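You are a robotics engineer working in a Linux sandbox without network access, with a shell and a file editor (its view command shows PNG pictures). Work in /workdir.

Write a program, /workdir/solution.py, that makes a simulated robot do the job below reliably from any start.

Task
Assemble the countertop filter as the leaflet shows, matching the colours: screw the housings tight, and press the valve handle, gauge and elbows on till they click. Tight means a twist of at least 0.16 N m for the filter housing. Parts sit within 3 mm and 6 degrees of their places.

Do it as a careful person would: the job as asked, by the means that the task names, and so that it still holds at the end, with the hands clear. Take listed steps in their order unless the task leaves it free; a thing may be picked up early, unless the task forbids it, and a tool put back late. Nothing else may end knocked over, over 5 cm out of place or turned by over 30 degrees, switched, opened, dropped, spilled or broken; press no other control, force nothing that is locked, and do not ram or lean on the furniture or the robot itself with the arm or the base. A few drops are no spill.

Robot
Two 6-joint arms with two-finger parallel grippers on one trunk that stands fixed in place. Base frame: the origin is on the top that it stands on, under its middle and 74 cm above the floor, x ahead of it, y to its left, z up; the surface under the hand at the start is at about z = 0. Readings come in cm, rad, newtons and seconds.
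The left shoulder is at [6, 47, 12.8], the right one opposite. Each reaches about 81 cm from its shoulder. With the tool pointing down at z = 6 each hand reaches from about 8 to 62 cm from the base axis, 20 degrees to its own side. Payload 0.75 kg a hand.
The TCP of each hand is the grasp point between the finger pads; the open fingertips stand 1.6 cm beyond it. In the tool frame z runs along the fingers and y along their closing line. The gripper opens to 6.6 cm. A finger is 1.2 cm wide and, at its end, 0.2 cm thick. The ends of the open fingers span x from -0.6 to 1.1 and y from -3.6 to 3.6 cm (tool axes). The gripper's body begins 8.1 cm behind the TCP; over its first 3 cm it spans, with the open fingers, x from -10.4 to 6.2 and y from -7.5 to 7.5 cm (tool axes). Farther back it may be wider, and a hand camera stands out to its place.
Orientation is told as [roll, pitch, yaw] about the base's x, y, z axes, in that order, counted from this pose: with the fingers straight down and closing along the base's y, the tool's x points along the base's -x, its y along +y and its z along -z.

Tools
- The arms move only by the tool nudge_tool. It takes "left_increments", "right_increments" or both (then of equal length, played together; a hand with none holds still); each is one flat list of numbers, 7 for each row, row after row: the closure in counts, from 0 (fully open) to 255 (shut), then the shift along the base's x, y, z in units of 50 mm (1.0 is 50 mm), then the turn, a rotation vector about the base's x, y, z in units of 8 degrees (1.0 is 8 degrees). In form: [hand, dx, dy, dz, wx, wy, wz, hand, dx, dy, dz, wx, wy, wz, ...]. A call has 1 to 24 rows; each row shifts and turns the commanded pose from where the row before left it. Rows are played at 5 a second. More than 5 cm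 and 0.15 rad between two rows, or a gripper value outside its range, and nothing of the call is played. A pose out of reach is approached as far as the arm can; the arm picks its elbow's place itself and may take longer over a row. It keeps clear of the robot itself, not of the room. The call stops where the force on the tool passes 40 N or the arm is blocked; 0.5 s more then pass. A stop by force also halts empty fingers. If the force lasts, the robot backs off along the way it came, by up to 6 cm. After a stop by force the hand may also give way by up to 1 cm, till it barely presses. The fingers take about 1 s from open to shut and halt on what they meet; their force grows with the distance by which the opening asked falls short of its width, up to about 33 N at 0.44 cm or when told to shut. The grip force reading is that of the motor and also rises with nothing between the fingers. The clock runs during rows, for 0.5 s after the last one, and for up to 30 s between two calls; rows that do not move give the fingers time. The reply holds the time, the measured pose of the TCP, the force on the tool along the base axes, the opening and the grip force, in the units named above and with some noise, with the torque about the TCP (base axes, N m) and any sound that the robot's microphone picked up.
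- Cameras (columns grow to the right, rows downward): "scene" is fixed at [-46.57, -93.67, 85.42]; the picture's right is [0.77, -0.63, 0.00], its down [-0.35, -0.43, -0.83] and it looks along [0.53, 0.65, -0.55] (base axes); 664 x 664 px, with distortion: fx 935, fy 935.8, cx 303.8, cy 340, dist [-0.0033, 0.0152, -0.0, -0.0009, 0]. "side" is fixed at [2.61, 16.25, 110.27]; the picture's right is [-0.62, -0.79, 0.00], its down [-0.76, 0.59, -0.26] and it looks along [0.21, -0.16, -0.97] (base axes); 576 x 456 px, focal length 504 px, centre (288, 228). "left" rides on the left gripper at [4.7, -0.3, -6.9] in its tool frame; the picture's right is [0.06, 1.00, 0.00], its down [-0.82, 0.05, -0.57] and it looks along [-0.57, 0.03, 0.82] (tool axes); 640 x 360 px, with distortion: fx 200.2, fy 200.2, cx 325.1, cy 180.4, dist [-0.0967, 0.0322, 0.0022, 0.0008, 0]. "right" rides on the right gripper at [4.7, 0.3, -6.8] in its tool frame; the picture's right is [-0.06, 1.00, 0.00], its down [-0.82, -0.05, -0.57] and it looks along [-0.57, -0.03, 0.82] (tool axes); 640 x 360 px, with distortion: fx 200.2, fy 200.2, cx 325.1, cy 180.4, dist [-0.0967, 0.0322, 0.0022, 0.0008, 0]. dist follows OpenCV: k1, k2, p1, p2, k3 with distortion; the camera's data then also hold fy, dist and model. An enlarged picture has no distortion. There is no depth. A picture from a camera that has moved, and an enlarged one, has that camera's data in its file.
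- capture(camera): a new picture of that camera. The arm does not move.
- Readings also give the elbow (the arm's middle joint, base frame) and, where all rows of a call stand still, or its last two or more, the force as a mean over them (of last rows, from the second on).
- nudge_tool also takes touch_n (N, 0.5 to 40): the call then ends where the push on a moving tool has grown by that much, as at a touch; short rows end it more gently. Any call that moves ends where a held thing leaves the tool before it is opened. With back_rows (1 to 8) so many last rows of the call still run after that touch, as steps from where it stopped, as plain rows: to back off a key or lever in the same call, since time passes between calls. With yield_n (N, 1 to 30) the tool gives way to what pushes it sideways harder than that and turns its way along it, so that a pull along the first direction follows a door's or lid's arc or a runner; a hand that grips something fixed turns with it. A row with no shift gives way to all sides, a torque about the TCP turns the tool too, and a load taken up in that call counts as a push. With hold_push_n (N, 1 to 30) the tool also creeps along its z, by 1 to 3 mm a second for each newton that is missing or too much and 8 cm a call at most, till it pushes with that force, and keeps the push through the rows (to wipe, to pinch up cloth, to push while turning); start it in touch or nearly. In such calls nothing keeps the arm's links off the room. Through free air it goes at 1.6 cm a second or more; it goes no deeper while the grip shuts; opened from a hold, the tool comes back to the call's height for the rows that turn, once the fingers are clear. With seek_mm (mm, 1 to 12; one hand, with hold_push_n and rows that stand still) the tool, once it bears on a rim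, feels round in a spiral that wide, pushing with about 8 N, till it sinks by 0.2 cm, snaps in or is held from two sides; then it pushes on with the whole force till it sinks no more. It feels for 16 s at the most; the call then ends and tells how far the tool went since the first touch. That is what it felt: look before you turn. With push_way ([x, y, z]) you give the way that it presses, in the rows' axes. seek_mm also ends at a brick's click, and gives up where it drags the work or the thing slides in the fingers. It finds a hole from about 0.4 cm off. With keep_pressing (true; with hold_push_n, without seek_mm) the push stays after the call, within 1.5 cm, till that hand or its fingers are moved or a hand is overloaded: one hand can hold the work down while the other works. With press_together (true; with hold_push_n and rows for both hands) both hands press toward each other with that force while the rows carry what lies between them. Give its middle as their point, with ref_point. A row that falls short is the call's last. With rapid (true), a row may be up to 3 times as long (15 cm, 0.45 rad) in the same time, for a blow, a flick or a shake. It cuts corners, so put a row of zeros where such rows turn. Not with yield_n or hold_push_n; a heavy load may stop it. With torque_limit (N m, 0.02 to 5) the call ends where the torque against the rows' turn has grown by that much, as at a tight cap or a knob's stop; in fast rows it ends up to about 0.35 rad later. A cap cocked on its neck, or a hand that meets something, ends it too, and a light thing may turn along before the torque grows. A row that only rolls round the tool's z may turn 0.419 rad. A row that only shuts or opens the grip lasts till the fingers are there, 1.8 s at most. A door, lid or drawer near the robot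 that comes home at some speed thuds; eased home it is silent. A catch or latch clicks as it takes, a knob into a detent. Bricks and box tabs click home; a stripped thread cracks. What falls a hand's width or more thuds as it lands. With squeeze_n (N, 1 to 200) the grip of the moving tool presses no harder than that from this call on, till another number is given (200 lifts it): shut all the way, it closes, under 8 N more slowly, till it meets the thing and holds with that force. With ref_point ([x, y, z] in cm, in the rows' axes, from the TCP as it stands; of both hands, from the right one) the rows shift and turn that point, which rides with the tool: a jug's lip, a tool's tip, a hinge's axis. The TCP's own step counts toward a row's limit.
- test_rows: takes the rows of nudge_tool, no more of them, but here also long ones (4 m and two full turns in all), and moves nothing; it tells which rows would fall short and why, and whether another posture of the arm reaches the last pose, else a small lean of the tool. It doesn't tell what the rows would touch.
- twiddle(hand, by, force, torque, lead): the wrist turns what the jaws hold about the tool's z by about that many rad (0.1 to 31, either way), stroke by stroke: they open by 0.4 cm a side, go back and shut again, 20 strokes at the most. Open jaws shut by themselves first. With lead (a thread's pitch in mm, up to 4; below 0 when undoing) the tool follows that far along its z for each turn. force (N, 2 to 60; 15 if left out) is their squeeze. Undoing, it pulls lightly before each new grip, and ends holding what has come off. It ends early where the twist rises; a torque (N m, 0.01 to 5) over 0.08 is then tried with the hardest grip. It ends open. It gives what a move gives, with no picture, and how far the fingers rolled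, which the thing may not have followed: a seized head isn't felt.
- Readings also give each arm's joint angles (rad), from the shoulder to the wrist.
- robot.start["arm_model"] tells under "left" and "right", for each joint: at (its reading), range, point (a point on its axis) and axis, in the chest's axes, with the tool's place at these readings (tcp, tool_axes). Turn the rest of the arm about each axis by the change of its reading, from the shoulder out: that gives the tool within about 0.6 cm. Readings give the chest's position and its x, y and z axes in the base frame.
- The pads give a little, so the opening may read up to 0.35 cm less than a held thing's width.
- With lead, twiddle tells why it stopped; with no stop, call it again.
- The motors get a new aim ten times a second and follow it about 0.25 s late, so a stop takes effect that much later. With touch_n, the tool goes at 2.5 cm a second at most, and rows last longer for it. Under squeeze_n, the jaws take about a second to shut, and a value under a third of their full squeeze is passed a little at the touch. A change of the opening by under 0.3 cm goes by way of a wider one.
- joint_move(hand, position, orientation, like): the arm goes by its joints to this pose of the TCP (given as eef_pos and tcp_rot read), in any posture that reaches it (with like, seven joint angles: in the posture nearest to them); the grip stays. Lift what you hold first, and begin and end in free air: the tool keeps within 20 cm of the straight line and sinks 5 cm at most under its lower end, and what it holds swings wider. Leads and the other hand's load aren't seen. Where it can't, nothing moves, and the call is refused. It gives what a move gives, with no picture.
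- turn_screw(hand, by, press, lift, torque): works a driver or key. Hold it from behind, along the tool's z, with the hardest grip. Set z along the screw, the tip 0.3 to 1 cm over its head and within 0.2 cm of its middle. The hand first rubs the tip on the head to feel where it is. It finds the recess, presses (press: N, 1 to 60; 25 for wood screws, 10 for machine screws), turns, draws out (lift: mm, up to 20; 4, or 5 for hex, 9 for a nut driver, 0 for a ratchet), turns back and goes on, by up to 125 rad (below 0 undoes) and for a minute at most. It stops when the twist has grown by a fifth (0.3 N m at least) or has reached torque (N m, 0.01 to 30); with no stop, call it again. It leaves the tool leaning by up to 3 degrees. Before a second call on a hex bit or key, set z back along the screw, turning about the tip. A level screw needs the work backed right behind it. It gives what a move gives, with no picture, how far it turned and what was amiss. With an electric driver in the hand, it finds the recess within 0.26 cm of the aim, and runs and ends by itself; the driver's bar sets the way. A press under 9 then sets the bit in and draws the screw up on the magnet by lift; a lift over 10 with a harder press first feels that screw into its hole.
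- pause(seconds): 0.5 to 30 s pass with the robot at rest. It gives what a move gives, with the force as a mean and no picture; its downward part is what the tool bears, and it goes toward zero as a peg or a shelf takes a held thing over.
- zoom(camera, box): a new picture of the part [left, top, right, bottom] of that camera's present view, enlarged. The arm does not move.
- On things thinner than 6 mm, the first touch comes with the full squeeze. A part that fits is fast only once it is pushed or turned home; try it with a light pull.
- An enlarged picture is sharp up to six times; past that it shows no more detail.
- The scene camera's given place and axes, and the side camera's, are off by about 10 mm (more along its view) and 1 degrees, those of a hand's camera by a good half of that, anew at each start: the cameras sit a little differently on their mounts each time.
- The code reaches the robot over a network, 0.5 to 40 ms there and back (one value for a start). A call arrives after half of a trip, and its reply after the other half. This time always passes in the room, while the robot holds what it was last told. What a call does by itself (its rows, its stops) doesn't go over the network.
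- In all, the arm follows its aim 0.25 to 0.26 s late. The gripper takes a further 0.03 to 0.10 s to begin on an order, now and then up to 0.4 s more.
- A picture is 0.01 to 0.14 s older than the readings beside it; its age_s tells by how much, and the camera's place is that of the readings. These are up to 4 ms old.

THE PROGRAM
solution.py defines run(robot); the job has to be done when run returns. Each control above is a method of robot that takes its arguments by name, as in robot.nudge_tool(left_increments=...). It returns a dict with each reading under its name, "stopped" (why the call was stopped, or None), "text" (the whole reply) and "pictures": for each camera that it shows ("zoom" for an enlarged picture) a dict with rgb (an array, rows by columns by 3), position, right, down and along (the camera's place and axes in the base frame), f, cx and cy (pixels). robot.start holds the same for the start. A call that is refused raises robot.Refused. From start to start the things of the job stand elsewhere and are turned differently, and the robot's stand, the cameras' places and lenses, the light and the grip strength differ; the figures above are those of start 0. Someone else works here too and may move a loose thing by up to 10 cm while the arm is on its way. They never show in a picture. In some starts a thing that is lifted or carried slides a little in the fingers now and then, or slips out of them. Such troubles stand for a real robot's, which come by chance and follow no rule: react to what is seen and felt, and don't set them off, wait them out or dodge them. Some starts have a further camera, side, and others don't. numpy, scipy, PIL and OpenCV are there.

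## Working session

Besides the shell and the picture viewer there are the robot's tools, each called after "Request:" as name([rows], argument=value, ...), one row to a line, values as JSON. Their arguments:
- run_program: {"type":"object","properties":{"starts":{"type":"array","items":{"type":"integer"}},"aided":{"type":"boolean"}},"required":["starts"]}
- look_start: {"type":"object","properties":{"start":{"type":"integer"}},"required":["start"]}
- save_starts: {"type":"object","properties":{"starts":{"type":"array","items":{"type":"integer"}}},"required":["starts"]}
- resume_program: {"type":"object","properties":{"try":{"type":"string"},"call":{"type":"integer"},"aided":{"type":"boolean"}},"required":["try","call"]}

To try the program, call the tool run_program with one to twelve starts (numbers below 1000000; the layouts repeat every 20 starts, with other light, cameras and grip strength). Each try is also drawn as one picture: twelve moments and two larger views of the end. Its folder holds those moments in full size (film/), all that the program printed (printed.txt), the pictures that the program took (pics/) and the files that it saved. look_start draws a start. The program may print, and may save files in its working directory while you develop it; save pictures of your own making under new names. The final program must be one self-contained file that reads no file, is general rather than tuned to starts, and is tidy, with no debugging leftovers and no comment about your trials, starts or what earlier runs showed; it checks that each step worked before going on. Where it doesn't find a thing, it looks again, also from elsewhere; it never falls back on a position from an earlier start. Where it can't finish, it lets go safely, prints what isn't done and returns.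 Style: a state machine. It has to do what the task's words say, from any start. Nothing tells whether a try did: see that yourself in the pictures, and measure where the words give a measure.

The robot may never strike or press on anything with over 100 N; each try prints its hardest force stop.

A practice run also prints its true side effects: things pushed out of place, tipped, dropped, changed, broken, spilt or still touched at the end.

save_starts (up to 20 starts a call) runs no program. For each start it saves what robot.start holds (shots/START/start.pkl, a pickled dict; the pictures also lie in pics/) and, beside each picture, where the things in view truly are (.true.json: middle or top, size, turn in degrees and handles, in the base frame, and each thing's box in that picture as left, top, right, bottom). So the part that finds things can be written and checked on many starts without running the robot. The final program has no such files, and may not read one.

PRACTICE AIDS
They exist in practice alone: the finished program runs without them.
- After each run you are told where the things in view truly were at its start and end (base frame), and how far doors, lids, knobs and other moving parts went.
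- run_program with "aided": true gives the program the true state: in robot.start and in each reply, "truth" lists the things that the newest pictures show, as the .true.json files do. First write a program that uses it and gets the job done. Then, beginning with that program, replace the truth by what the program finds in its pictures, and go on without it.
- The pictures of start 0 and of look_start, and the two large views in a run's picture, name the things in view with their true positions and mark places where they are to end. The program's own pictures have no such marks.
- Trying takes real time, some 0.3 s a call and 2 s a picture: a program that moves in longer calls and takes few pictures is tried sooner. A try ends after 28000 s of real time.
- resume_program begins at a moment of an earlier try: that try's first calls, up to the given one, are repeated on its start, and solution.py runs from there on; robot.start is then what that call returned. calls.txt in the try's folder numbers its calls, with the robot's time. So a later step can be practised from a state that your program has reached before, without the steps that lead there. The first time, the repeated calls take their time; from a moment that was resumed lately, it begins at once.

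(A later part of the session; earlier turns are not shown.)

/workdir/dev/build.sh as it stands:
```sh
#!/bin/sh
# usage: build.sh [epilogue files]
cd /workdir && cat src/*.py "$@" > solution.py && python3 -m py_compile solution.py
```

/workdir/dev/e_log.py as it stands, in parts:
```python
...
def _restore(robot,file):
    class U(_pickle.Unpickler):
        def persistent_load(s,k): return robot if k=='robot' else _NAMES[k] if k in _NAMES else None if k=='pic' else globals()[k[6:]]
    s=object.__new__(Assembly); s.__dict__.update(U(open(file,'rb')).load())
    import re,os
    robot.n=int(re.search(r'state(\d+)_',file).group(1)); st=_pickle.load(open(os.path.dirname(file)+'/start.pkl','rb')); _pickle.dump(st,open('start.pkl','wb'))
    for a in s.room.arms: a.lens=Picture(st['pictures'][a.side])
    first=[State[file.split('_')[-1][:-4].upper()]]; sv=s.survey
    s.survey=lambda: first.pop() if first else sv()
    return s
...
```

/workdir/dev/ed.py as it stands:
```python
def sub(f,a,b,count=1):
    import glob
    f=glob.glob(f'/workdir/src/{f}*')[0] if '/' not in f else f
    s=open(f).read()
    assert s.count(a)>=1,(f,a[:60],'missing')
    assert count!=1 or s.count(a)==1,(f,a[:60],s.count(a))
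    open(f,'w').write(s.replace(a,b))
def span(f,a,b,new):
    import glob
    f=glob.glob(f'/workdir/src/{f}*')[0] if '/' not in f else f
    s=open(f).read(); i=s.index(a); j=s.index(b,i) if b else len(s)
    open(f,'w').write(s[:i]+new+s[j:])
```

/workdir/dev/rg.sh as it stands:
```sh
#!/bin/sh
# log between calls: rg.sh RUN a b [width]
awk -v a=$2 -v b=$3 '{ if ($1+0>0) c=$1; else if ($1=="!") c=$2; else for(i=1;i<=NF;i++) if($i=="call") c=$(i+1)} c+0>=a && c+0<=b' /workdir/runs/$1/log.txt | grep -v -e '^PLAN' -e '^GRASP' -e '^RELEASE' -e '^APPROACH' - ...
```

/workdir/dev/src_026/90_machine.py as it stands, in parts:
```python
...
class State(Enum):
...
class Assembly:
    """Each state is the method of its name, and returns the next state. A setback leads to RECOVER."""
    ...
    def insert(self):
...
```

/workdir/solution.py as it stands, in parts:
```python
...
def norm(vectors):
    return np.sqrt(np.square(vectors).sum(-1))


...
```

```bash
cd /workdir/runs; grep -l "pop" */log.txt */printed.txt 2>/dev/null; for r in 026_start24 026_start32; do grep -B4 -A4 "heard: pop" $r/log.txt | cut -c1-170; done; ls 026_start14; sed -n 428,436p 026_start14/calls.txt | cut -c1-400
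```

```text
023_start8/log.txt
026_start14/log.txt
026_start24/log.txt
026_start32/log.txt
026_start39/log.txt
INSERT red elbow call 439 t 825 real 1253
   441 sight [0.04 0.02 0.55] tilt[ 0.4 -0.1] yaw 0.4 sh 0.92 foot 0.88/170 Fz 4 TRUE [ 0.03 -0.03  0.6 ] yaw 1.0
PRESS red elbow call 441 t 827 real 1256
   ! 442 None snap ['heard: snap']
   ! 443 None pop ['heard: pop']
   twist F [-1.4  3.3 -0.5] turned 0.00 fast True
RELEASE red elbow call 443 t 830 real 1259
CHECK red elbow call 445 t 834 real 1261
   446 seated [-0.02 -0.01 -0.14] tilt[-0.2 -0.2] yaw 0.8 sh 0.93 foot 0.75/189 pad [0.07 0.02 6.75] TRUE [-0.07 -0.03  0.5 ] yaw 1.0
   475 sight [-0.05  0.06  0.52] tilt[-1.1  0.7] yaw -0.1 sh 0.91 foot 0.76/152 Fz 6 TRUE [-0.02  0.09  0.6 ] yaw -1.0
PRESS blue elbow call 475 t 859 real 1289
   twist F [ 0.2  1.4 -4.7] turned 0.00 fast True
RELEASE blue elbow call 476 t 860 real 1292
   ! 477 None pop ['heard: pop']
CHECK blue elbow call 478 t 863 real 1294
   479 seated [-0.04 -0.01 -0.07] tilt[-0.2 -0.4] yaw -1.4 sh 0.93 foot 0.84/207 pad [-0.01 -0.42  6.69] TRUE [-0.02 -0.01  0.5 ] yaw -1.0
FINISH blue elbow call 479 t 863 real 1295
The filter is assembled.
calls.txt
film
film.png
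log.txt
pics
printed.txt
rec.pkl
solution.py
start.pkl
state104_choose.pkl
state127_choose.pkl
state223_choose.pkl
state27_choose.pkl
state296_choose.pkl
state360_choose.pkl
state385_choose.pkl
state388_choose.pkl
state410_choose.pkl
state413_choose.pkl
state435_choose.pkl
state452_choose.pkl
state475_choose.pkl
state51_choose.pkl
state67_choose.pkl
state88_choose.pkl
428 777.5 s capture
429 779.2 s nudge_tool
430 779.2 s capture
431 781.1 s nudge_tool
432 782.6 s nudge_tool
433 784.1 s nudge_tool
434 785.7 s nudge_tool
435 785.7 s capture
436 791.3 s nudge_tool
```

```bash
cd /workdir/runs; cat */log.txt | grep -o "heard: [a-z ,]*" | sort | uniq -c; cat 026_start14/printed.txt
```

```text
      5 heard: pop
     76 heard: snap
      1 heard: thud
The filter is assembled.
```

```bash
cd /workdir; cat > dev/x_pull.py <<'E'
import numpy as np
def run(robot):
    s=robot.start
    side='left' if s.get('left_width',9)<3 else 'right'
    def show(r,tag):
        c=robot.capture(camera=side)
        T=[(t['name'],t['centre'],t['foot_top_z']) for t in c.get('truth',[]) if 'elbow' in t['name']]
        print(tag,r[side+'_eef_pos'],r[side+'_ft_force'],r[side+'_wrist_torque'],r[side+'_width'],r.get('heard'),r['stopped'],T)
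        return c
    r=robot.pause(seconds=0.5)
    side='left' if r['left_width']<3 else 'right'
    c=show(r,'0')
    print([t for t in c['truth'] if 'elbow' in t['name']])
    for i in range(12):
        r=robot.nudge_tool(**{side+'_increments':[255,0,0,0.04,0,0,0]})
        show(r,i+1)
E
cp dev/x_pull.py solution.py
```

```text
(no output)
```

Request:
resume_program(try="026_start14", call=432, aided=true)

```text
start 14: the program ran to its end; ended at 793 s after 26 calls; force stops 0; side effects: wf elbow out is still touched; picture: runs/027_start14/film.png
truly, at the start (base frame, cm): filter foot middle [39.3, -8.3, 2.7], turned 94.0 degrees; sediment cartridge middle [11.2, 26.3, 4.1], turned 109.0 degrees; carbon cartridge middle [53.4, 31.6, 4.1], turned 178.0 degrees; ceramic cartridge middle [20.1, 39.6, 4.1], turned -54.0 degrees; filter housing middle [25.5, -18.2, 4.7], turned -138.0 degrees; filter housing middle [18.9, -40.0, 4.7], turned 55.0 degrees; filter housing middle [38.7, -41.6, 5.1], turned 60.0 degrees; valve handle middle [45.0, -39.3, 1.2], turned -98.0 degrees; pressure gauge middle [17.4, -2.4, 1.4], turned 47.0 degrees; red elbow middle [39.6, 39.3, 1.6], turned -22.0 degrees; blue elbow middle [46.1, 19.1, 2.0], turned -2.0 degrees; beige parts tray middle [35.6, -37.0, 0.6], turned -90.0 degrees; teal parts tray middle [35.5, 24.0, 0.7], turned -90.0 degrees; blue checked towel middle [42.7, -69.3, 1.6], its own corners [[29.2, -68.2, 0.1], [33.7, -75.6, 0.5], [56.6, -68.1, 0.3], [46.4, -55.6, 0.1]], 30% lying open; filter leaflet middle [61.4, -0.2, 13.3], turned -93.0 degrees; green napkin middle [14.7, -68.6, 1.8], its own corners [[11.7, -67.0, 0.1], [10.7, -79.1, 1.0], [24.3, -68.1, 5.1], [21.7, -60.9,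 0.1]], 30% lying open
truly, at the end (base frame, cm): filter foot middle [39.2, -8.4, 2.7], turned 94.0 degrees; sediment cartridge middle [37.0, -17.4, 7.1], turned -174.0 degrees; carbon cartridge middle [36.3, -8.6, 7.1], turned 78.0 degrees; ceramic cartridge middle [35.8, 0.3, 7.1], turned 137.0 degrees; filter housing middle [36.4, -8.6, 7.7], turned -131.0 degrees; filter housing middle [37.0, -17.4, 7.7], turned 97.0 degrees; filter housing middle [35.8, 0.2, 7.7], turned -59.0 degrees; valve handle middle [43.7, -12.5, 4.3], turned 94.0 degrees; pressure gauge middle [43.1, -3.7, 4.9], turned 94.0 degrees; red elbow middle [39.6, 39.3, 1.6], turned -22.0 degrees; blue elbow middle [42.9, 4.2, 6.7], turned 95.0 degrees; filter leaflet middle [61.4, -0.2, 13.3], turned -93.0 degrees; teal parts tray middle [35.5, 24.0, 0.7], turned -90.0 degrees; beige parts tray middle [35.6, -37.0, 0.6], turned -90.0 degrees; blue checked towel middle [42.7, -69.3, 1.6], its own corners [[29.2, -68.2, 0.1], [33.7, -75.6, 0.5], [56.6, -68.1, 0.3], [46.4, -55.6, 0.1]], 30% lying open; green napkin middle [14.7, -68.6, 1.8], its own corners [[11.7, -67.0, 0.1], [10.7, -79.1, 1.0], [24.3, -68.1, 5.1], [21.7, -60.9, 0.1]], 30% lying open
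0 [43.03, 4.48, 6.04] [-2.1, 2.1, -0.4] [0.09, 0.02, 0.03] 1.57 None None [('red elbow', [39.6, 39.3, 1.6], [0.0, 3.1]), ('blue elbow', [43.0, 4.1, 5.1], [3.5, 6.6])]
[{'name': 'red elbow', 'centre': [39.6, 39.3, 1.6], 'size': [1.7, 2.8, 3.1], 'yaw': -22.0, 'tilt': 0, 'foot_top_z': [0.0, 3.1]}, {'name': 'blue elbow', 'centre': [43.0, 4.1, 5.1], 'size': [1.7, 2.8, 3.1], 'yaw': 95.0, 'tilt': 0, 'foot_top_z': [3.5, 6.6]}]
1 [43.02, 4.5, 6.07] [-2.3, 3.5, -6.4] [-0.02, 0.06, 0.0] 1.57 snap None [('red elbow', [39.6, 39.3, 1.6], [0.0, 3.1]), ('blue elbow', [43.0, 4.1, 5.1], [3.5, 6.7])]
2 [43.03, 4.5, 6.05] [1.2, -2.4, -8.2] [0.08, -0.01, 0.0] 1.57 None None [('red elbow', [39.6, 39.3, 1.6], [0.0, 3.1]), ('blue elbow', [43.0, 4.1, 5.1], [3.5, 6.6])]
3 [43.03, 4.49, 6.04] [-0.4, 0.5, -6.8] [0.03, -0.03, -0.01] 1.57 None None [('red elbow', [39.6, 39.3, 1.6], [0.0, 3.1]), ('blue elbow', [43.0, 4.1, 5.1], [3.5, 6.6])]
4 [43.03, 4.55, 6.51] [-3.5, 3.4, -2.6] [-0.05, -0.05, 0.03] 1.57 pop None [('red elbow', [39.6, 39.3, 1.6], [0.0, 3.1]), ('blue elbow', [43.0, 4.1, 5.5], [4.0, 7.1])]
5 [43.02, 4.51, 6.66] [-1.7, 3.0, -2.1] [-0.04, -0.04, 0.0] 1.57 None None [('red elbow', [39.6, 39.3, 1.6], [0.0, 3.1]), ('blue elbow', [43.0, 4.1, 5.7], [4.1, 7.2])]
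6 [43.03, 4.53, 6.82] [-3.2, 3.5, -1.8] [-0.05, -0.03, -0.01] 1.57 None None [('red elbow', [39.6, 39.3, 1.6], [0.0, 3.1]), ('blue elbow', [43.0, 4.1, 5.8], [4.3, 7.4])]
7 [43.02, 4.53, 7.01] [-3.4, 3.8, -1.9] [-0.08, -0.04, 0.01] 1.57 None None [('red elbow', [39.6, 39.3, 1.6], [0.0, 3.1]), ('blue elbow', [43.0, 4.1, 6.0], [4.5, 7.6])]
8 [43.01, 4.56, 7.25] [-4.1, 3.8, -2.9] [-0.05, -0.05, 0.05] 1.57 None None [('red elbow', [39.6, 39.3, 1.6], [0.0, 3.1]), ('blue elbow', [43.0, 4.2, 6.3], [4.7, 7.8])]
9 [43.01, 4.57, 7.32] [-3.1, 3.3, -2.3] [-0.05, -0.04, 0.03] 1.57 None None [('red elbow', [39.6, 39.3, 1.6], [0.0, 3.1]), ('blue elbow', [43.0, 4.2, 6.3], [4.8, 7.9])]
10 [42.98, 4.6, 7.4] [-1.9, 2.7, -1.6] [-0.06, -0.07, 0.04] 1.57 None None [('red elbow', [39.6, 39.3, 1.6], [0.0, 3.1]), ('blue elbow', [43.0, 4.2, 6.4], [4.8, 8.0])]
11 [42.95, 4.61, 7.47] [-2.5, 3.2, -1.7] [-0.03, -0.1, 0.03] 1.57 None None [('red elbow', [39.6, 39.3, 1.6], [0.0, 3.1]), ('blue elbow', [42.9, 4.2, 6.5], [4.9, 8.1])]
12 [42.96, 4.6, 7.65] [-2.4, 2.4, -2.8] [-0.05, -0.03, 0.0] 1.57 None None [('red elbow', [39.6, 39.3, 1.6], [0.0, 3.1]), ('blue elbow', [42.9, 4.2, 6.7], [5.1, 8.2])]
```

```bash
cd /workdir; cat > dev/x_lib.py <<'E'
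import numpy as np
class X:
    def __init__(s,robot):
        s.r=robot; r=robot.pause(seconds=0.5); s.side='left' if r['left_width']<5 else 'right'; s.c=255; s.show(r,'pause')
    def show(s,r,tag,look=False):
        T=''
        if look:
            c=s.r.capture(camera=s.side); p=np.array(r[s.side+'_eef_pos'])
            t=min((t for t in c['truth'] if t['name']!='filter foot'),key=lambda t:np.linalg.norm(np.array(t['centre'])-p)); T=(t['centre'],t['foot_top_z'],t['yaw'],t['tilt'],c.get('heard'))
        print(tag,r['time'],r[s.side+'_eef_pos'],r[s.side+'_ft_force'],r[s.side+'_wrist_torque'],r[s.side+'_width'],r.get('heard') or '',r['stopped'] or '',T)
    def go(s,d=(0,0,0),w=(0,0,0),n=1,c=None,look=False):
        if c is not None: s.c=c
        r=s.r.nudge_tool(**{s.side+'_increments':[s.c,*(np.array(d)/5/n),*(np.array(w)/8/n)]*n}); s.show(r,f'{d}{w}{s.c}',look); return r
E
cat dev/x_lib.py - > solution.py <<'E'
def run(robot):
    x=X(robot)
    x.go(n=5,look=True)
    x.go(c=110,n=3,look=True)
    x.go(n=10)
    x.go(c=255,n=3,look=True)
    for i in range(4): x.go((0,0,.15),look=True)
    for i in range(8): x.go((0,0,-.15),look=True)
    for i in range(8): x.go((0,0,.15),look=True)
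E
```

```text
(no output)
```

Request:
resume_program(try="026_start14", call=432, aided=true)

```text
start 14: the program ran to its end; ended at 805 s after 48 calls; force stops 0; side effects: wf elbow out is still touched; picture: runs/028_start14/film.png
truly, at the start (base frame, cm): filter foot middle [39.3, -8.3, 2.7], turned 94.0 degrees; sediment cartridge middle [11.2, 26.3, 4.1], turned 109.0 degrees; carbon cartridge middle [53.4, 31.6, 4.1], turned 178.0 degrees; ceramic cartridge middle [20.1, 39.6, 4.1], turned -54.0 degrees; filter housing middle [25.5, -18.2, 4.7], turned -138.0 degrees; filter housing middle [18.9, -40.0, 4.7], turned 55.0 degrees; filter housing middle [38.7, -41.6, 5.1], turned 60.0 degrees; valve handle middle [45.0, -39.3, 1.2], turned -98.0 degrees; pressure gauge middle [17.4, -2.4, 1.4], turned 47.0 degrees; red elbow middle [39.6, 39.3, 1.6], turned -22.0 degrees; blue elbow middle [46.1, 19.1, 2.0], turned -2.0 degrees; beige parts tray middle [35.6, -37.0, 0.6], turned -90.0 degrees; teal parts tray middle [35.5, 24.0, 0.7], turned -90.0 degrees; blue checked towel middle [42.7, -69.3, 1.6], its own corners [[29.2, -68.2, 0.1], [33.7, -75.6, 0.5], [56.6, -68.1, 0.3], [46.4, -55.6, 0.1]], 30% lying open; filter leaflet middle [61.4, -0.2, 13.3], turned -93.0 degrees; green napkin middle [14.7, -68.6, 1.8], its own corners [[11.7, -67.0, 0.1], [10.7, -79.1, 1.0], [24.3, -68.1, 5.1], [21.7, -60.9, 0.1]], 30% lying open
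truly, at the end (base frame, cm): filter foot middle [39.2, -8.4, 2.7], turned 94.0 degrees; sediment cartridge middle [37.0, -17.4, 7.1], turned -174.0 degrees; carbon cartridge middle [36.3, -8.6, 7.1], turned 78.0 degrees; ceramic cartridge middle [35.8, 0.3, 7.1], turned 137.0 degrees; filter housing middle [36.4, -8.6, 7.7], turned -131.0 degrees; filter housing middle [37.0, -17.4, 7.7], turned 97.0 degrees; filter housing middle [35.8, 0.2, 7.7], turned -59.0 degrees; valve handle middle [43.7, -12.5, 4.3], turned 94.0 degrees; pressure gauge middle [43.1, -3.7, 4.9], turned 94.0 degrees; red elbow middle [39.6, 39.3, 1.6], turned -22.0 degrees; blue elbow middle [43.0, 4.1, 5.1], turned 95.0 degrees; filter leaflet middle [61.4, -0.2, 13.3], turned -93.0 degrees; teal parts tray middle [35.5, 24.0, 0.7], turned -90.0 degrees; beige parts tray middle [35.6, -37.0, 0.6], turned -90.0 degrees; blue checked towel middle [42.7, -69.3, 1.6], its own corners [[29.2, -68.2, 0.1], [33.7, -75.6, 0.5], [56.6, -68.1, 0.3], [46.4, -55.6, 0.1]], 30% lying open; green napkin middle [14.7, -68.6, 1.8], its own corners [[11.7, -67.0, 0.1], [10.7, -79.1, 1.0], [24.3, -68.1, 5.1], [21.7, -60.9, 0.1]], 30% lying open
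5, -0.08, 0.0] 1.57   ([43.0, 4.1, 5.1], [3.5, 6.6], 95.0, 0, None)
(0, 0, 0.15)(0, 0, 0)255 793.5 [43.0, 4.53, 6.36] [-2.9, 3.4, -2.2] [-0.07, -0.04, -0.04] 1.57 pop  ([43.0, 4.1, 5.2], [3.7, 6.8], 95.0, 0, None)
(0, 0, -0.15)(0, 0, 0)255 794.3 [43.01, 4.52, 6.38] [-0.2, -0.3, -0.6] [0.04, 0.03, 0.02] 1.57   ([43.0, 4.1, 5.3], [3.7, 6.8], 95.0, 0, None)
(0, 0, -0.15)(0, 0, 0)255 795.0 [43.03, 4.48, 6.29] [4.5, -5.2, 2.5] [0.07, 0.05, 0.03] 1.57   ([43.1, 4.1, 5.2], [3.6, 6.7], 95.0, 0, None)
(0, 0, -0.15)(0, 0, 0)255 795.8 [43.04, 4.48, 6.28] [3.6, -5.3, 3.8] [0.07, 0.11, 0.03] 1.57   ([43.1, 4.1, 5.2], [3.6, 6.7], 95.0, 0, None)
(0, 0, -0.15)(0, 0, 0)255 796.5 [43.03, 4.48, 6.25] [2.8, -4.5, 4.1] [0.16, 0.12, 0.01] 1.57 snap  ([43.1, 4.1, 5.1], [3.6, 6.7], 95.0, 0, None)
(0, 0, -0.15)(0, 0, 0)255 797.3 [42.98, 4.53, 6.16] [3.8, -4.8, 5.9] [0.23, 0.15, -0.09] 1.57   ([43.0, 4.1, 5.1], [3.5, 6.6], 95.0, 0, None)
(0, 0, -0.15)(0, 0, 0)255 798.0 [42.98, 4.54, 6.16] [3.1, -4.0, 6.4] [0.2, 0.15, -0.03] 1.57   ([43.0, 4.1, 5.1], [3.5, 6.6], 95.0, 0, None)
(0, 0, -0.15)(0, 0, 0)255 798.7 [42.98, 4.54, 6.16] [2.2, -2.8, 8.1] [0.27, 0.18, -0.04] 1.57   ([43.0, 4.1, 5.1], [3.5, 6.6], 95.0, 0, None)
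(0, 0, -0.15)(0, 0, 0)255 799.5 [42.98, 4.54, 6.15] [2.2, -2.0, 9.8] [0.26, 0.14, -0.06] 1.57   ([43.0, 4.1, 5.1], [3.5, 6.6], 95.0, 0, None)
(0, 0, 0.15)(0, 0, 0)255 800.2 [42.98, 4.54, 6.16] [0.6, 0.3, 5.3] [0.18, 0.12, -0.05] 1.57   ([43.0, 4.1, 5.1], [3.5, 6.6], 95.0, 0, None)
(0, 0, 0.15)(0, 0, 0)255 801.0 [42.99, 4.53, 6.16] [-1.6, 1.4, 3.1] [0.15, 0.08, -0.06] 1.57   ([43.0, 4.1, 5.1], [3.5, 6.6], 95.0, 0, None)
(0, 0, 0.15)(0, 0, 0)255 801.7 [42.99, 4.53, 6.16] [-2.0, 1.9, -0.7] [-0.02, -0.05, -0.04] 1.57   ([43.0, 4.1, 5.1], [3.5, 6.6], 95.0, 0, None)
(0, 0, 0.15)(0, 0, 0)255 802.4 [42.97, 4.55, 6.16] [0.9, -0.7, -0.7] [-0.01, -0.03, 0.02] 1.57 pop  ([43.0, 4.1, 5.1], [3.5, 6.6], 95.0, 0, None)
(0, 0, 0.15)(0, 0, 0)255 803.2 [42.97, 4.55, 6.15] [2.2, -1.4, 0.1] [-0.07, -0.04, -0.01] 1.57   ([43.0, 4.1, 5.1], [3.5, 6.6], 95.0, 0, None)
(0, 0, 0.15)(0, 0, 0)255 803.9 [42.97, 4.56, 6.19] [-3.6, 3.4, -2.7] [-0.04, -0.07, -0.01] 1.57   ([43.0, 4.2, 5.1], [3.5, 6.6], 95.0, 0, None)
(0, 0, 0.15)(0, 0, 0)255 804.6 [42.97, 4.55, 6.21] [-4.0, 4.8, -6.6] [-0.16, -0.17, -0.03] 1.57 snap  ([43.0, 4.1, 5.1], [3.6, 6.7], 95.0, 0, None)
(0, 0, 0.15)(0, 0, 0)255 805.4 [42.97, 4.54, 6.21] [-4.1, 4.5, -8.5] [-0.18, -0.15, 0.02] 1.57   ([43.0, 4.1, 5.1], [3.6, 6.7], 95.0, 0, None)
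```

```bash
cd /workdir; head -10 runs/028_start14/printed.txt
```

```text
pause 783.6 [43.03, 4.48, 6.04] [-2.1, 2.1, -0.4] [0.09, 0.02, 0.03] 1.57   
(0, 0, 0)(0, 0, 0)255 785.1 [43.04, 4.47, 6.06] [-1.3, 1.8, 0.2] [0.03, 0.04, 0.01] 1.57   ([43.0, 4.1, 5.1], [3.5, 6.7], 95.0, 0, None)
(0, 0, 0)(0, 0, 0)110 786.5 [43.05, 4.46, 6.07] [-1.5, 2.1, -0.2] [0.06, 0.05, 0.02] 3.78   ([43.1, 4.1, 5.1], [3.5, 6.6], 95.0, 0, None)
(0, 0, 0)(0, 0, 0)110 789.0 [43.08, 4.44, 6.08] [1.1, 0.1, 0.2] [-0.02, -0.02, -0.01] 3.78   
(0, 0, 0)(0, 0, 0)255 790.6 [43.0, 4.5, 6.17] [-2.7, 2.2, 1.6] [0.12, 0.04, -0.06] 1.57 snap  ([43.0, 4.1, 5.1], [3.5, 6.6], 95.0, 0, None)
(0, 0, 0.15)(0, 0, 0)255 791.3 [43.01, 4.5, 6.17] [-1.9, 2.5, -1.0] [0.08, -0.03, -0.03] 1.57   ([43.0, 4.1, 5.1], [3.5, 6.6], 95.0, 0, None)
(0, 0, 0.15)(0, 0, 0)255 792.1 [43.01, 4.5, 6.18] [-2.7, 3.2, -3.4] [0.04, -0.01, -0.06] 1.57   ([43.0, 4.1, 5.1], [3.5, 6.6], 95.0, 0, None)
(0, 0, 0.15)(0, 0, 0)255 792.8 [43.01, 4.5, 6.18] [-3.3, 3.7, -4.6] [-0.05, -0.08, 0.0] 1.57   ([43.0, 4.1, 5.1], [3.5, 6.6], 95.0, 0, None)
(0, 0, 0.15)(0, 0, 0)255 793.5 [43.0, 4.53, 6.36] [-2.9, 3.4, -2.2] [-0.07, -0.04, -0.04] 1.57 pop  ([43.0, 4.1, 5.2], [3.7, 6.8], 95.0, 0, None)
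(0, 0, -0.15)(0, 0, 0)255 794.3 [43.01, 4.52, 6.38] [-0.2, -0.3, -0.6] [0.04, 0.03, 0.02] 1.57   ([43.0, 4.1, 5.3], [3.7, 6.8], 95.0, 0, None)
```

```bash
cd /workdir; cat > dev/x_lib.py <<'E'
import numpy as np, sys
class X:
    def __init__(s,robot):
        sys.stdout=open('log.txt','w',buffering=1)
        s.r=robot; r=robot.pause(seconds=0.5); s.side='left' if r['left_width']<5 else 'right'; s.c=255; s.show(r,'pause')
    def show(s,r,tag,look=False):
        T=''
        if look:
            c=s.r.capture(camera=s.side); p=np.array(r[s.side+'_eef_pos'])
            t=min((t for t in c['truth'] if t['name']!='filter foot'),key=lambda t:np.linalg.norm(np.array(t['centre'])-p)); T=(t['centre'],t['foot_top_z'][0],t['yaw'],t['tilt'],c.get('heard') or '')
        s.F=r[s.side+'_ft_force']; s.h=r.get('heard') or ''
        print(tag,r['time'],*r[s.side+'_eef_pos'],'F',*np.round(s.F).astype(int),'T',*np.round(100*np.array(r[s.side+'_wrist_torque'])).astype(int),s.h.upper(),r['stopped'] or '',T)
    def go(s,d=(0,0,0),w=(0,0,0),n=1,c=None,look=False):
        if c is not None: s.c=c
        r=s.r.nudge_tool(**{s.side+'_increments':[s.c,*(np.array(d)/5/n),*(np.array(w)/8/n)]*n}); s.show(r,f'{d if any(d[:2]) else d[2]}{w if any(w) else ""} c{s.c}',look); return r
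E
cat dev/x_lib.py - > solution.py <<'E'
def run(robot):
    x=X(robot)
    print('A press, open')
    for i in range(3): x.go((0,0,-.2))
    x.go(c=110,n=3,look=True)
    x.go((0,0,.6),n=10)
    print('regrip, wait, pull')
    x.go(c=255,n=3); x.go(n=20)
    up=0
    while 'pop' not in x.h and up<1.5: x.go((0,0,.15)); up+=.15
    for rep in range(3):
        print('B press, unload')
        x.go((0,0,-up)); up=0
        for i in range(3): x.go((0,0,-.25))
        x.go(n=20)
        for i in range(3): x.go((0,0,.25))
        x.go(n=10,look=True)
        while 'pop' not in x.h and up<1.: x.go((0,0,.15)); up+=.15
E
```

```text
(no output)
```

Request:
resume_program(try="026_start14", call=432, aided=true)

```text
start 14: the program ran to its end; ended at 849 s after 63 calls; force stops 0; side effects: wf elbow out is still touched; picture: runs/029_start14/film.png
truly, at the start (base frame, cm): filter foot middle [39.3, -8.3, 2.7], turned 94.0 degrees; sediment cartridge middle [11.2, 26.3, 4.1], turned 109.0 degrees; carbon cartridge middle [53.4, 31.6, 4.1], turned 178.0 degrees; ceramic cartridge middle [20.1, 39.6, 4.1], turned -54.0 degrees; filter housing middle [25.5, -18.2, 4.7], turned -138.0 degrees; filter housing middle [18.9, -40.0, 4.7], turned 55.0 degrees; filter housing middle [38.7, -41.6, 5.1], turned 60.0 degrees; valve handle middle [45.0, -39.3, 1.2], turned -98.0 degrees; pressure gauge middle [17.4, -2.4, 1.4], turned 47.0 degrees; red elbow middle [39.6, 39.3, 1.6], turned -22.0 degrees; blue elbow middle [46.1, 19.1, 2.0], turned -2.0 degrees; beige parts tray middle [35.6, -37.0, 0.6], turned -90.0 degrees; teal parts tray middle [35.5, 24.0, 0.7], turned -90.0 degrees; blue checked towel middle [42.7, -69.3, 1.6], its own corners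 [[29.2, -68.2, 0.1], [33.7, -75.6, 0.5], [56.6, -68.1, 0.3], [46.4, -55.6, 0.1]], 30% lying open; filter leaflet middle [61.4, -0.2, 13.3], turned -93.0 degrees; green napkin middle [14.7, -68.6, 1.8], its own corners [[11.7, -67.0, 0.1], [10.7, -79.1, 1.0], [24.3, -68.1, 5.1], [21.7, -60.9, 0.1]], 30% lying open
truly, at the end (base frame, cm): filter foot middle [39.2, -8.4, 2.7], turned 94.0 degrees; sediment cartridge middle [37.0, -17.4, 7.1], turned -174.0 degrees; carbon cartridge middle [36.3, -8.6, 7.1], turned 78.0 degrees; ceramic cartridge middle [35.8, 0.3, 7.1], turned 137.0 degrees; filter housing middle [36.4, -8.6, 7.7], turned -131.0 degrees; filter housing middle [37.0, -17.4, 7.7], turned 97.0 degrees; filter housing middle [35.8, 0.2, 7.7], turned -59.0 degrees; valve handle middle [43.7, -12.5, 4.3], turned 94.0 degrees; pressure gauge middle [43.1, -3.7, 4.9], turned 94.0 degrees; red elbow middle [39.6, 39.3, 1.6], turned -22.0 degrees; blue elbow middle [43.2, 4.1, 5.7], turned 96.0 degrees; filter leaflet middle [61.4, -0.2, 13.3], turned -93.0 degrees; teal parts tray middle [35.5, 24.0, 0.7], turned -90.0 degrees; beige parts tray middle [35.6, -37.0, 0.6], turned -90.0 degrees; blue checked towel middle [42.7, -69.3, 1.6], its own corners [[29.2, -68.2, 0.1], [33.7, -75.6, 0.5], [56.6, -68.1, 0.3], [46.4, -55.6, 0.1]], 30% lying open; green napkin middle [14.7, -68.6, 1.8], its own corners [[11.7, -67.0, 0.1], [10.7, -79.1, 1.0], [24.3, -68.1, 5.1], [21.7, -60.9, 0.1]], 30% lying open
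```

```bash
cd /workdir; cat runs/029_start14/log.txt
```

```text
pause 783.6 43.03 4.48 6.04 F -2 2 0 T 9 2 3   
A press, open
-0.2 c255 784.4 43.05 4.46 6.05 F -1 2 0 T 8 4 -1   
-0.2 c255 785.1 43.04 4.48 6.02 F 3 -4 6 T 15 12 -3 SNAP  
-0.2 c255 785.8 43.02 4.51 6.02 F 3 -4 8 T 27 19 -4   
0 c110 787.1 43.11 4.41 5.68 F 3 -4 2 T 8 6 -2   ([43.0, 4.1, 5.1], 3.5, 95.0, 0, '')
0.6 c110 789.7 42.96 4.62 5.89 F -4 5 -1 T -2 -7 -2   
regrip, wait, pull
0 c255 791.2 42.85 4.55 5.95 F -4 5 0 T -6 -2 2 POP  
0 c255 795.7 42.88 4.53 5.97 F -4 4 0 T -5 -4 2   
0.15 c255 796.4 42.87 4.53 5.99 F -6 6 -6 T -15 -11 2 SNAP  
0.15 c255 797.1 42.87 4.53 5.99 F -5 6 -6 T -21 -13 -1   
0.15 c255 797.9 42.86 4.54 6.19 F -3 4 -3 T -8 -3 -1 POP  
B press, unload
-0.44999999999999996 c255 798.6 42.9 4.49 6.2 F 2 -3 2 T 10 9 0   
-0.25 c255 799.3 42.92 4.49 6.05 F 2 -3 4 T 13 12 -5   
-0.25 c255 800.0 42.87 4.52 5.94 F 3 -3 6 T 15 13 -1 SNAP  
-0.25 c255 800.7 42.87 4.53 5.94 F 0 -1 9 T 25 18 -6   
0 c255 805.2 42.88 4.52 5.94 F 1 0 9 T 22 17 2   
0.25 c255 806.0 42.88 4.52 5.94 F -3 3 3 T 7 5 -2   
0.25 c255 806.7 42.89 4.51 5.94 F -4 5 -2 T -4 -7 -2   
0.25 c255 807.4 42.89 4.51 6.17 F -4 7 -1 T -9 -3 0 POP  
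0 c255 809.9 42.91 4.49 6.2 F -4 4 -1 T -2 -1 0   ([43.1, 4.1, 5.3], 3.8, 95.0, 0, '')
0.15 c255 810.7 42.9 4.51 6.21 F -2 3 -1 T -4 2 2   
0.15 c255 811.4 42.88 4.54 6.22 F -2 1 -1 T -5 -4 -4   
0.15 c255 812.1 42.88 4.55 6.22 F -1 -1 0 T -2 -2 4   
0.15 c255 812.8 42.88 4.55 6.23 F -1 1 -2 T -8 -9 0   
0.15 c255 813.5 42.86 4.54 6.61 F -3 4 -2 T -5 -7 0   
0.15 c255 814.3 42.87 4.55 6.72 F -4 4 -1 T -6 -4 1   
0.15 c255 815.0 42.95 4.46 7.13 F -5 7 -1 T -1 -3 3   
B press, unload
-1.05 c255 815.7 42.97 4.45 7.1 F 2 -2 9 T 14 15 4   
-0.25 c255 816.4 42.99 4.44 7.08 F 1 -2 11 T 17 19 1   
-0.25 c255 817.1 43.04 4.46 7.02 F 1 -1 12 T 18 24 -3   
-0.25 c255 817.9 43.1 4.46 6.96 F 0 0 13 T 19 21 1   
0 c255 822.4 43.02 4.49 6.36 F -1 2 4 T 7 8 -4   
0.25 c255 823.1 43.02 4.49 6.33 F -5 7 1 T -2 -3 -1   
0.25 c255 823.8 43.03 4.48 6.32 F -8 9 0 T -4 -3 -1   
0.25 c255 824.5 43.03 4.48 6.32 F -7 7 -2 T -7 -1 2   
0 c255 827.0 43.03 4.48 6.33 F -6 7 0 T -3 -6 -3   ([43.2, 4.1, 5.4], 3.6, 96.0, 10, '')
0.15 c255 827.8 43.03 4.49 6.33 F -3 3 0 T -4 -5 -1   
0.15 c255 828.5 43.03 4.49 6.34 F -3 4 -1 T -6 -1 -1   
0.15 c255 829.2 43.04 4.5 6.39 F -4 4 -4 T -12 -8 3   
0.15 c255 829.9 43.06 4.5 6.46 F -3 3 -2 T -11 -6 1   
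0.15 c255 830.6 43.07 4.5 6.69 F -3 4 -2 T -9 -4 0   
0.15 c255 831.4 43.07 4.5 6.81 F -3 4 -3 T -10 -5 1   
0.15 c255 832.1 43.07 4.52 6.93 F -3 4 -2 T -8 -9 5   
B press, unload
-1.05 c255 832.8 43.09 4.47 6.68 F 0 -1 3 T 14 10 3   
-0.25 c255 833.5 43.07 4.48 6.49 F 1 -1 4 T 12 11 0   
-0.25 c255 834.2 43.04 4.48 6.28 F 0 -2 6 T 16 11 -2   
-0.25 c255 835.0 43.05 4.49 6.13 F 0 -1 10 T 16 12 2   
0 c255 839.5 43.02 4.5 6.02 F 0 1 6 T 8 4 2   
0.25 c255 840.2 43.02 4.5 6.01 F 0 1 4 T 5 4 -3   
0.25 c255 840.9 43.02 4.49 6.01 F -3 2 1 T -6 -8 0   
0.25 c255 841.6 43.02 4.5 6.03 F -3 5 -1 T -9 -12 0   
0 c255 844.2 43.02 4.48 6.09 F -3 4 -1 T -9 -14 -1   ([43.2, 4.1, 5.2], 3.4, 96.0, 9, '')
0.15 c255 844.9 43.03 4.48 6.11 F -3 4 -3 T -9 -10 -5   
0.15 c255 845.6 43.06 4.5 6.22 F -4 5 -5 T -10 -10 -3   
0.15 c255 846.5 43.05 4.52 6.37 F -2 2 -3 T -11 -10 -1   
0.15 c255 847.2 43.04 4.51 6.42 F 1 1 -1 T -9 -6 -1   
0.15 c255 848.0 43.04 4.52 6.43 F -1 1 -2 T -16 -12 -1   
0.15 c255 848.7 43.04 4.52 6.47 F -1 1 -4 T -14 -13 2   
0.15 c255 849.4 43.06 4.52 6.66 F -1 2 -5 T -8 -12 3   
```

```bash
cd /workdir; cat dev/x_lib.py - > solution.py <<'E'
def run(robot):
    x=X(robot)
    def rows(ds):
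        r=robot.nudge_tool(**{x.side+'_increments':[v for d in ds for v in (255,0,0,d/5,0,0,0)]}); x.show(r,str(ds)); print('   ',repr(r.get('heard')),[l for l in r['text'].split('\n') if 'heard' in l])
    rows([-.3,-.3,0,0,0,.3,.3,.3,.3,0,0,0])
    rows([-.3,-.3,-.3,-.3,0,0,0])
    rows([.3,.3,.3,.3,0,0,0,-.3,-.3,-.3,-.3,0,0,0])
    rows([.4,.4,.4,0,0,-.4,-.4,-.4,0,0,0,0,.4,.4,.4,0,0,0])
    rows([-.4,-.4,-.4,0,0,0,0,.4,.4,.4,0,0,0,-.4,-.4,-.4,0,0,0])
    print('lateral under push')
    for d in ((.3,0,0),(.3,0,0),(.3,0,0),(-.9,0,0),(0,.3,0),(0,.3,0),(0,.3,0),(0,-.9,0),(-.4,0,0),(-.5,0,0),(.9,0,0),(0,-.4,0),(0,-.5,0),(0,.9,0)): x.go(d)
    for w in (2,2,-4,-2,-2,4): x.go(w=(0,0,w))
    x.go((0,0,.5),look=True)
    print('lateral, no push')
    for d in ((.3,0,0),(.3,0,0),(.3,0,0),(-.9,0,0),(0,.3,0),(0,.3,0),(0,.3,0),(0,-.9,0),(-.4,0,0),(-.5,0,0),(.9,0,0),(0,-.4,0),(0,-.5,0),(0,.9,0)): x.go(d)
    for w in (2,2,-4,-2,-2,4): x.go(w=(0,0,w))
    x.go(look=True)
E
```

```text
(no output)
```

Request:
resume_program(try="026_start14", call=432, aided=true)

```text
start 14: the program ran to its end; ended at 831 s after 50 calls; force stops 0; side effects: wf elbow out is still touched; picture: runs/030_start14/film.png
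truly, at the start (base frame, cm): filter foot middle [39.3, -8.3, 2.7], turned 94.0 degrees; sediment cartridge middle [11.2, 26.3, 4.1], turned 109.0 degrees; carbon cartridge middle [53.4, 31.6, 4.1], turned 178.0 degrees; ceramic cartridge middle [20.1, 39.6, 4.1], turned -54.0 degrees; filter housing middle [25.5, -18.2, 4.7], turned -138.0 degrees; filter housing middle [18.9, -40.0, 4.7], turned 55.0 degrees; filter housing middle [38.7, -41.6, 5.1], turned 60.0 degrees; valve handle middle [45.0, -39.3, 1.2], turned -98.0 degrees; pressure gauge middle [17.4, -2.4, 1.4], turned 47.0 degrees; red elbow middle [39.6, 39.3, 1.6], turned -22.0 degrees; blue elbow middle [46.1, 19.1, 2.0], turned -2.0 degrees; beige parts tray middle [35.6, -37.0, 0.6], turned -90.0 degrees; teal parts tray middle [35.5, 24.0, 0.7], turned -90.0 degrees; blue checked towel middle [42.7, -69.3, 1.6], its own corners [[29.2, -68.2, 0.1], [33.7, -75.6, 0.5], [56.6, -68.1, 0.3], [46.4, -55.6, 0.1]], 30% lying open; filter leaflet middle [61.4, -0.2, 13.3], turned -93.0 degrees; green napkin middle [14.7, -68.6, 1.8], its own corners [[11.7, -67.0, 0.1], [10.7, -79.1, 1.0], [24.3, -68.1, 5.1], [21.7, -60.9, 0.1]], 30% lying open
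truly, at the end (base frame, cm): filter foot middle [39.2, -8.4, 2.7], turned 94.0 degrees; sediment cartridge middle [37.0, -17.4, 7.1], turned -174.0 degrees; carbon cartridge middle [36.3, -8.6, 7.1], turned 78.0 degrees; ceramic cartridge middle [35.8, 0.3, 7.1], turned 137.0 degrees; filter housing middle [36.4, -8.6, 7.7], turned -131.0 degrees; filter housing middle [37.0, -17.4, 7.7], turned 97.0 degrees; filter housing middle [35.8, 0.2, 7.7], turned -59.0 degrees; valve handle middle [43.7, -12.5, 4.3], turned 94.0 degrees; pressure gauge middle [43.1, -3.7, 4.9], turned 94.0 degrees; red elbow middle [39.6, 39.3, 1.6], turned -22.0 degrees; blue elbow middle [43.0, 4.2, 5.1], turned 100.0 degrees; filter leaflet middle [61.4, -0.2, 13.3], turned -93.0 degrees; teal parts tray middle [35.5, 24.0, 0.7], turned -90.0 degrees; beige parts tray middle [35.6, -37.0, 0.6], turned -90.0 degrees; blue checked towel middle [42.7, -69.3, 1.6], its own corners [[29.2, -68.2, 0.1], [33.7, -75.6, 0.5], [56.6, -68.1, 0.3], [46.4, -55.6, 0.1]], 30% lying open; green napkin middle [14.7, -68.6, 1.8], its own corners [[11.7, -67.0, 0.1], [10.7, -79.1, 1.0], [24.3, -68.1, 5.1], [21.7, -60.9, 0.1]], 30% lying open
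```

```bash
cd /workdir; cat runs/030_start14/log.txt
```

```text
pause 783.6 43.03 4.48 6.04 F -2 2 0 T 9 2 3   
[-0.3, -0.3, 0, 0, 0, 0.3, 0.3, 0.3, 0.3, 0, 0, 0] 786.5 43.01 4.53 6.3 F -2 2 -2 T -10 -7 2   
    None []
[-0.3, -0.3, -0.3, -0.3, 0, 0, 0] 788.5 43.04 4.53 6.02 F 4 -3 7 T 18 14 -1 SNAP  
    'snap' ['heard: snap']
[0.3, 0.3, 0.3, 0.3, 0, 0, 0, -0.3, -0.3, -0.3, -0.3, 0, 0, 0] 791.8 43.05 4.53 6.02 F 3 -3 6 T 22 13 0   
    None []
[0.4, 0.4, 0.4, 0, 0, -0.4, -0.4, -0.4, 0, 0, 0, 0, 0.4, 0.4, 0.4, 0, 0, 0] 795.9 42.99 4.55 6.28 F -2 2 -2 T -9 -9 2 POP  
    'pop' ['heard: pop']
[-0.4, -0.4, -0.4, 0, 0, 0, 0, 0.4, 0.4, 0.4, 0, 0, 0, -0.4, -0.4, -0.4, 0, 0, 0] 800.2 43.06 4.5 6.1 F 0 0 4 T 11 11 1   
    None []
lateral under push
(0.3, 0, 0) c255 801.0 43.07 4.49 6.11 F -6 7 1 T 0 -3 3   
(0.3, 0, 0) c255 801.7 43.1 4.45 6.11 F -12 12 4 T 4 4 3   
(0.3, 0, 0) c255 802.4 43.07 4.47 6.02 F -14 14 4 T -14 -4 0 SNAP  
(-0.9, 0, 0) c255 803.1 43.02 4.52 6.01 F 2 -3 8 T 25 18 -7   
(0, 0.3, 0) c255 803.8 43.02 4.53 6.0 F 4 -6 7 T 22 14 -11   
(0, 0.3, 0) c255 804.5 43.0 4.54 5.99 F 6 -9 6 T 20 7 -1   
(0, 0.3, 0) c255 805.3 42.99 4.55 5.98 F 8 -12 4 T 18 5 -6   
(0, -0.9, 0) c255 806.0 43.03 4.51 6.0 F -4 6 -1 T -18 -4 -10   
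(-0.4, 0, 0) c255 806.7 43.01 4.53 5.99 F 4 -4 6 T -7 5 -23   
(-0.5, 0, 0) c255 807.4 42.99 4.56 5.98 F 11 -10 5 T 12 11 -16   
(0.9, 0, 0) c255 808.1 43.0 4.52 6.0 F -5 7 1 T -4 -12 5 POP  
(0, -0.4, 0) c255 808.9 43.04 4.48 6.01 F -8 12 2 T -16 -7 -6 SNAP  
(0, -0.5, 0) c255 809.6 43.08 4.47 6.02 F -12 17 5 T -12 -1 -7   
(0, 0.9, 0) c255 810.3 43.03 4.53 5.98 F 2 -4 8 T 25 16 -1   
0(0, 0, 2) c255 811.0 43.04 4.52 5.98 F 1 -1 0 T 7 2 -4 POP  
0(0, 0, 2) c255 811.7 43.05 4.52 5.96 F 4 -6 6 T 18 14 -14 SNAP  
0(0, 0, -4) c255 812.5 43.05 4.51 5.96 F 1 -1 5 T 6 8 3 POP  
0(0, 0, -2) c255 813.3 43.06 4.49 5.95 F 3 -4 6 T 13 8 8   
0(0, 0, -2) c255 814.0 43.05 4.5 5.96 F -3 4 -1 T -5 -2 3   
0(0, 0, 4) c255 814.7 43.07 4.49 5.96 F 0 1 3 T 1 0 -7   
0.5 c255 815.4 43.05 4.51 5.98 F -5 6 -3 T -17 -15 -9 SNAP  ([43.0, 4.1, 5.1], 3.5, 96.0, 0, '')
lateral, no push
(0.3, 0, 0) c255 816.1 43.05 4.5 5.98 F -6 7 -5 T -15 -12 -5   
(0.3, 0, 0) c255 816.9 43.06 4.48 5.99 F -8 10 -3 T -15 -9 -2   
(0.3, 0, 0) c255 817.6 43.09 4.44 6.0 F -12 13 -2 T -18 -12 2   
(-0.9, 0, 0) c255 818.3 43.04 4.53 5.97 F 4 -5 5 T 21 15 -12   
(0, 0.3, 0) c255 819.0 43.04 4.54 5.97 F 7 -8 4 T 17 13 -7   
(0, 0.3, 0) c255 819.8 43.03 4.55 5.96 F 8 -11 3 T 21 6 -4   
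(0, 0.3, 0) c255 820.5 43.02 4.56 5.95 F 10 -14 2 T 23 0 1   
(0, -0.9, 0) c255 821.2 43.05 4.51 5.98 F -6 8 -4 T -22 -8 -12   
(-0.4, 0, 0) c255 821.9 43.04 4.53 5.97 F 2 -2 -1 T -9 -6 -14   
(-0.5, 0, 0) c255 822.6 43.02 4.57 5.96 F 12 -10 2 T 13 7 -17   
(0.9, 0, 0) c255 823.3 43.01 4.55 6.33 F -5 6 -1 T -4 -9 5 POP  
(0, -0.4, 0) c255 824.1 43.07 4.44 6.26 F -7 9 0 T -2 -2 3   
(0, -0.5, 0) c255 824.8 43.12 4.39 6.23 F -12 16 1 T 4 5 -6   
(0, 0.9, 0) c255 825.5 43.07 4.51 6.0 F 3 -4 4 T -6 1 3 SNAP  
0(0, 0, 2) c255 826.2 43.1 4.49 6.01 F 2 -2 0 T 6 2 -8 POP  
0(0, 0, 2) c255 826.9 43.1 4.49 6.0 F 2 0 1 T 3 5 -8   
0(0, 0, -4) c255 827.6 43.09 4.49 5.99 F 4 -6 4 T 6 10 28 SNAP  
0(0, 0, -2) c255 828.4 43.07 4.49 5.99 F 4 -6 4 T 7 4 33   
0(0, 0, -2) c255 829.1 43.05 4.49 5.99 F 3 -5 5 T -6 -4 42   
0(0, 0, 4) c255 829.8 43.04 4.51 6.0 F -1 1 4 T -17 -6 -5   
0 c255 830.5 43.03 4.53 6.0 F 0 -1 2 T 3 0 -4   ([43.0, 4.2, 5.1], 3.5, 100.0, 0, '')
```

```bash
cd /workdir; python3 - <<'E'
import sys; sys.path.insert(0,'dev')
from ed import *
sub('/workdir/dev/e_log.py',"[l for l in r['text'].split('\\n') if not l.startswith(('left','right','chest','time'))][:3])","[l for l in r['text'].split('\\n') if 'reach' in l][:3] or '')")
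E
ls runs/026_start39/state3* runs/026_start24/state2*; grep -c ^PRESS runs/026*/log.txt | tr '\n' ' '; grep -c 'None snap' runs/026*/log.txt | cut -d: -f2 | tr '\n' ' '
cat > dev/e_x.py <<'E'
RESUME='/workdir/runs/026_start39/state324_choose.pkl'
def _stop(s): return State.END
Assembly.recover=_stop; Assembly.lift=_stop
E
dev/build.sh dev/e_log.py dev/e_x.py
```

```text
runs/026_start24/state207_choose.pkl
runs/026_start24/state274_recover.pkl
runs/026_start24/state277_choose.pkl
runs/026_start24/state279_choose.pkl
runs/026_start24/state27_choose.pkl
runs/026_start24/state282_recover.pkl
runs/026_start24/state284_choose.pkl
runs/026_start24/state288_choose.pkl
runs/026_start39/state30_choose.pkl
runs/026_start39/state323_choose.pkl
runs/026_start39/state327_recover.pkl
runs/026_start39/state330_choose.pkl
runs/026_start39/state333_choose.pkl
runs/026_start39/state357_choose.pkl
runs/026_start39/state383_choose.pkl
runs/026_start14/log.txt:4 runs/026_start24/log.txt:4 runs/026_start28/log.txt:4 runs/026_start30/log.txt:4 runs/026_start31/log.txt:4 runs/026_start32/log.txt:4 runs/026_start33/log.txt:4 runs/026_start35/log.txt:4 runs/026_start36/log.txt:4 runs/026_start37/log.txt:4 runs/026_start38/log.txt:4 runs/026_start39/log.txt:4 4 4 4 4 4 4 4 4 4 4 4 4 
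```

```bash
cd /workdir; sed -i 's/state324/state323/' dev/e_x.py; dev/build.sh dev/e_log.py dev/e_x.py
```

```text
(no output)
```

Request:
resume_program(try="026_start39", call=323, aided=true)

```text
start 39: the program crashed; ended at 637 s after 0 calls; force stops 0; side effects: none; picture: runs/031_start39/film.png
truly, at the start (base frame, cm): filter foot middle [21.4, -6.1, 2.7], turned 91.0 degrees; sediment cartridge middle [53.8, 35.5, 4.1], turned -27.0 degrees; carbon cartridge middle [11.6, 33.8, 4.1], turned 168.0 degrees; ceramic cartridge middle [29.9, 28.2, 4.5], turned 139.0 degrees; filter housing middle [28.9, -51.8, 4.7], turned 175.0 degrees; filter housing middle [26.3, -38.9, 5.1], turned 59.0 degrees; filter housing middle [44.7, -29.9, 5.1], turned 156.0 degrees; valve handle middle [21.5, -49.7, 0.8], turned -52.0 degrees; pressure gauge middle [43.6, 22.5, 1.8], turned 8.0 degrees; red elbow middle [29.1, 14.1, 2.0], turned 105.0 degrees; blue elbow middle [19.2, 27.5, 1.6], turned -123.0 degrees; teal parts tray middle [35.5, 24.0, 0.7], turned -90.0 degrees; beige parts tray middle [35.3, -34.9, 0.6], turned -91.0 degrees; filter leaflet middle [61.8, -7.2, 13.3], turned -90.0 degrees
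truly, at the end (base frame, cm): filter foot middle [21.4, -6.1, 2.7], turned 91.0 degrees; sediment cartridge middle [18.7, -15.0, 7.1], turned -92.0 degrees; carbon cartridge middle [18.6, -6.2, 7.1], turned -80.0 degrees; ceramic cartridge middle [18.4, 2.7, 7.1], turned -141.0 degrees; filter housing middle [18.7, -14.9, 7.7], turned -123.0 degrees; filter housing middle [18.4, 2.7, 7.7], turned -28.0 degrees; filter housing middle [18.6, -6.1, 7.7], turned -133.0 degrees; valve handle middle [21.5, -49.7, 0.8], turned -52.0 degrees; pressure gauge middle [43.6, 22.5, 1.8], turned 8.0 degrees; red elbow middle [29.1, 14.1, 2.0], turned 105.0 degrees; blue elbow middle [19.2, 27.5, 1.6], turned -123.0 degrees; beige parts tray middle [35.3, -34.9, 0.6], turned -91.0 degrees; teal parts tray middle [35.5, 24.0, 0.7], turned -90.0 degrees; filter leaflet middle [61.8, -7.2, 13.3], turned -90.0 degrees

Traceback (most recent call last):
  File "solution.py", line 2123, in run
    if RESUME: _restore(spy,RESUME).run()
               ~~~~~~~~~~~~~~~~~~~~~~~~^^
  File "solution.py", line 1583, in run
    state = getattr(self, state.name.lower())()
  File "solution.py", line 2096, in g
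    if name in('choose','recover'): _keep(s,name)
                                    ~~~~~^^^^^^^^
  File "solution.py", line 2108, in _keep
    with open(f'state{s.arm.robot.n}_{name}.pkl','wb') as f: _P(f).dump(s.__dict__)
                                                             ~~~~~~~~~~^^^^^^^^^^^^
AttributeError: Can't get local object '_restore.<locals>.<lambda>'
```

```bash
cd /workdir; cat runs/031_start39/log.txt | cut -c1-400; dev/rg.sh 026_start39 323 340
```

```text
 323 seated [0.04 0.02 -0.08] tilt[-0.3 0.6] yaw -0.5 sh 0.72 foot 0.78/273 pad [-0.21 -0.08 12.53] TRUE [0.05 0.05 0.] yaw 146.0
 plan right w 4.4 lean 10 eff 5.9=3.5+2.4 from [21.5 -49.8 0.2] to SEAT[25.5 -10.2 3.5]
 326 part [21.74 -49.8 -0.01] tilt[-1.2 -1.2] yaw 128.2 sh 0.96 miss [0.59 -0.14 4.85]
 ! 327 None None []
valve handle, grasp: a pose was out of reach
SEARCH valve handle call 330
 identify [21.63 -49.82 0.87] -> [21.71 -49.77 0.62] tilt 2 sh 0.97 3s
 plan right w 4.4 lean 17 eff 5.9=3.0+2.9 from [21.7 -49.7 -0.2] to SEAT[25.5 -10.2 3.5]
 335 part [21.72 -49.85 -0.12] tilt[-1.3 -0.9] yaw 127.8 sh 0.84 miss [0.64 -0.02 4.55]
 337 part [21.87 -49.89 -0.06] tilt[-1.4 -0.6] yaw 128.0 sh 0.77 miss [0.33 -0.07 1.79]
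 339 part [21.89 -49.92 -0.08] tilt[-1.1 -0.1] yaw 128.0 sh 0.69 miss [-0.06 -0.09 0.08]
```

```bash
cd /workdir; python3 - <<'E'
import sys; sys.path.insert(0,'dev')
from ed import *
sub('/workdir/dev/e_log.py',"sv=s.survey\n    s.survey=lambda: first.pop() if first else sv()","sv=Assembly.survey\n    Assembly.survey=lambda s: first.pop() if first else sv(s)")
E
dev/build.sh dev/e_log.py dev/e_x.py
```

```text
(no output)
```

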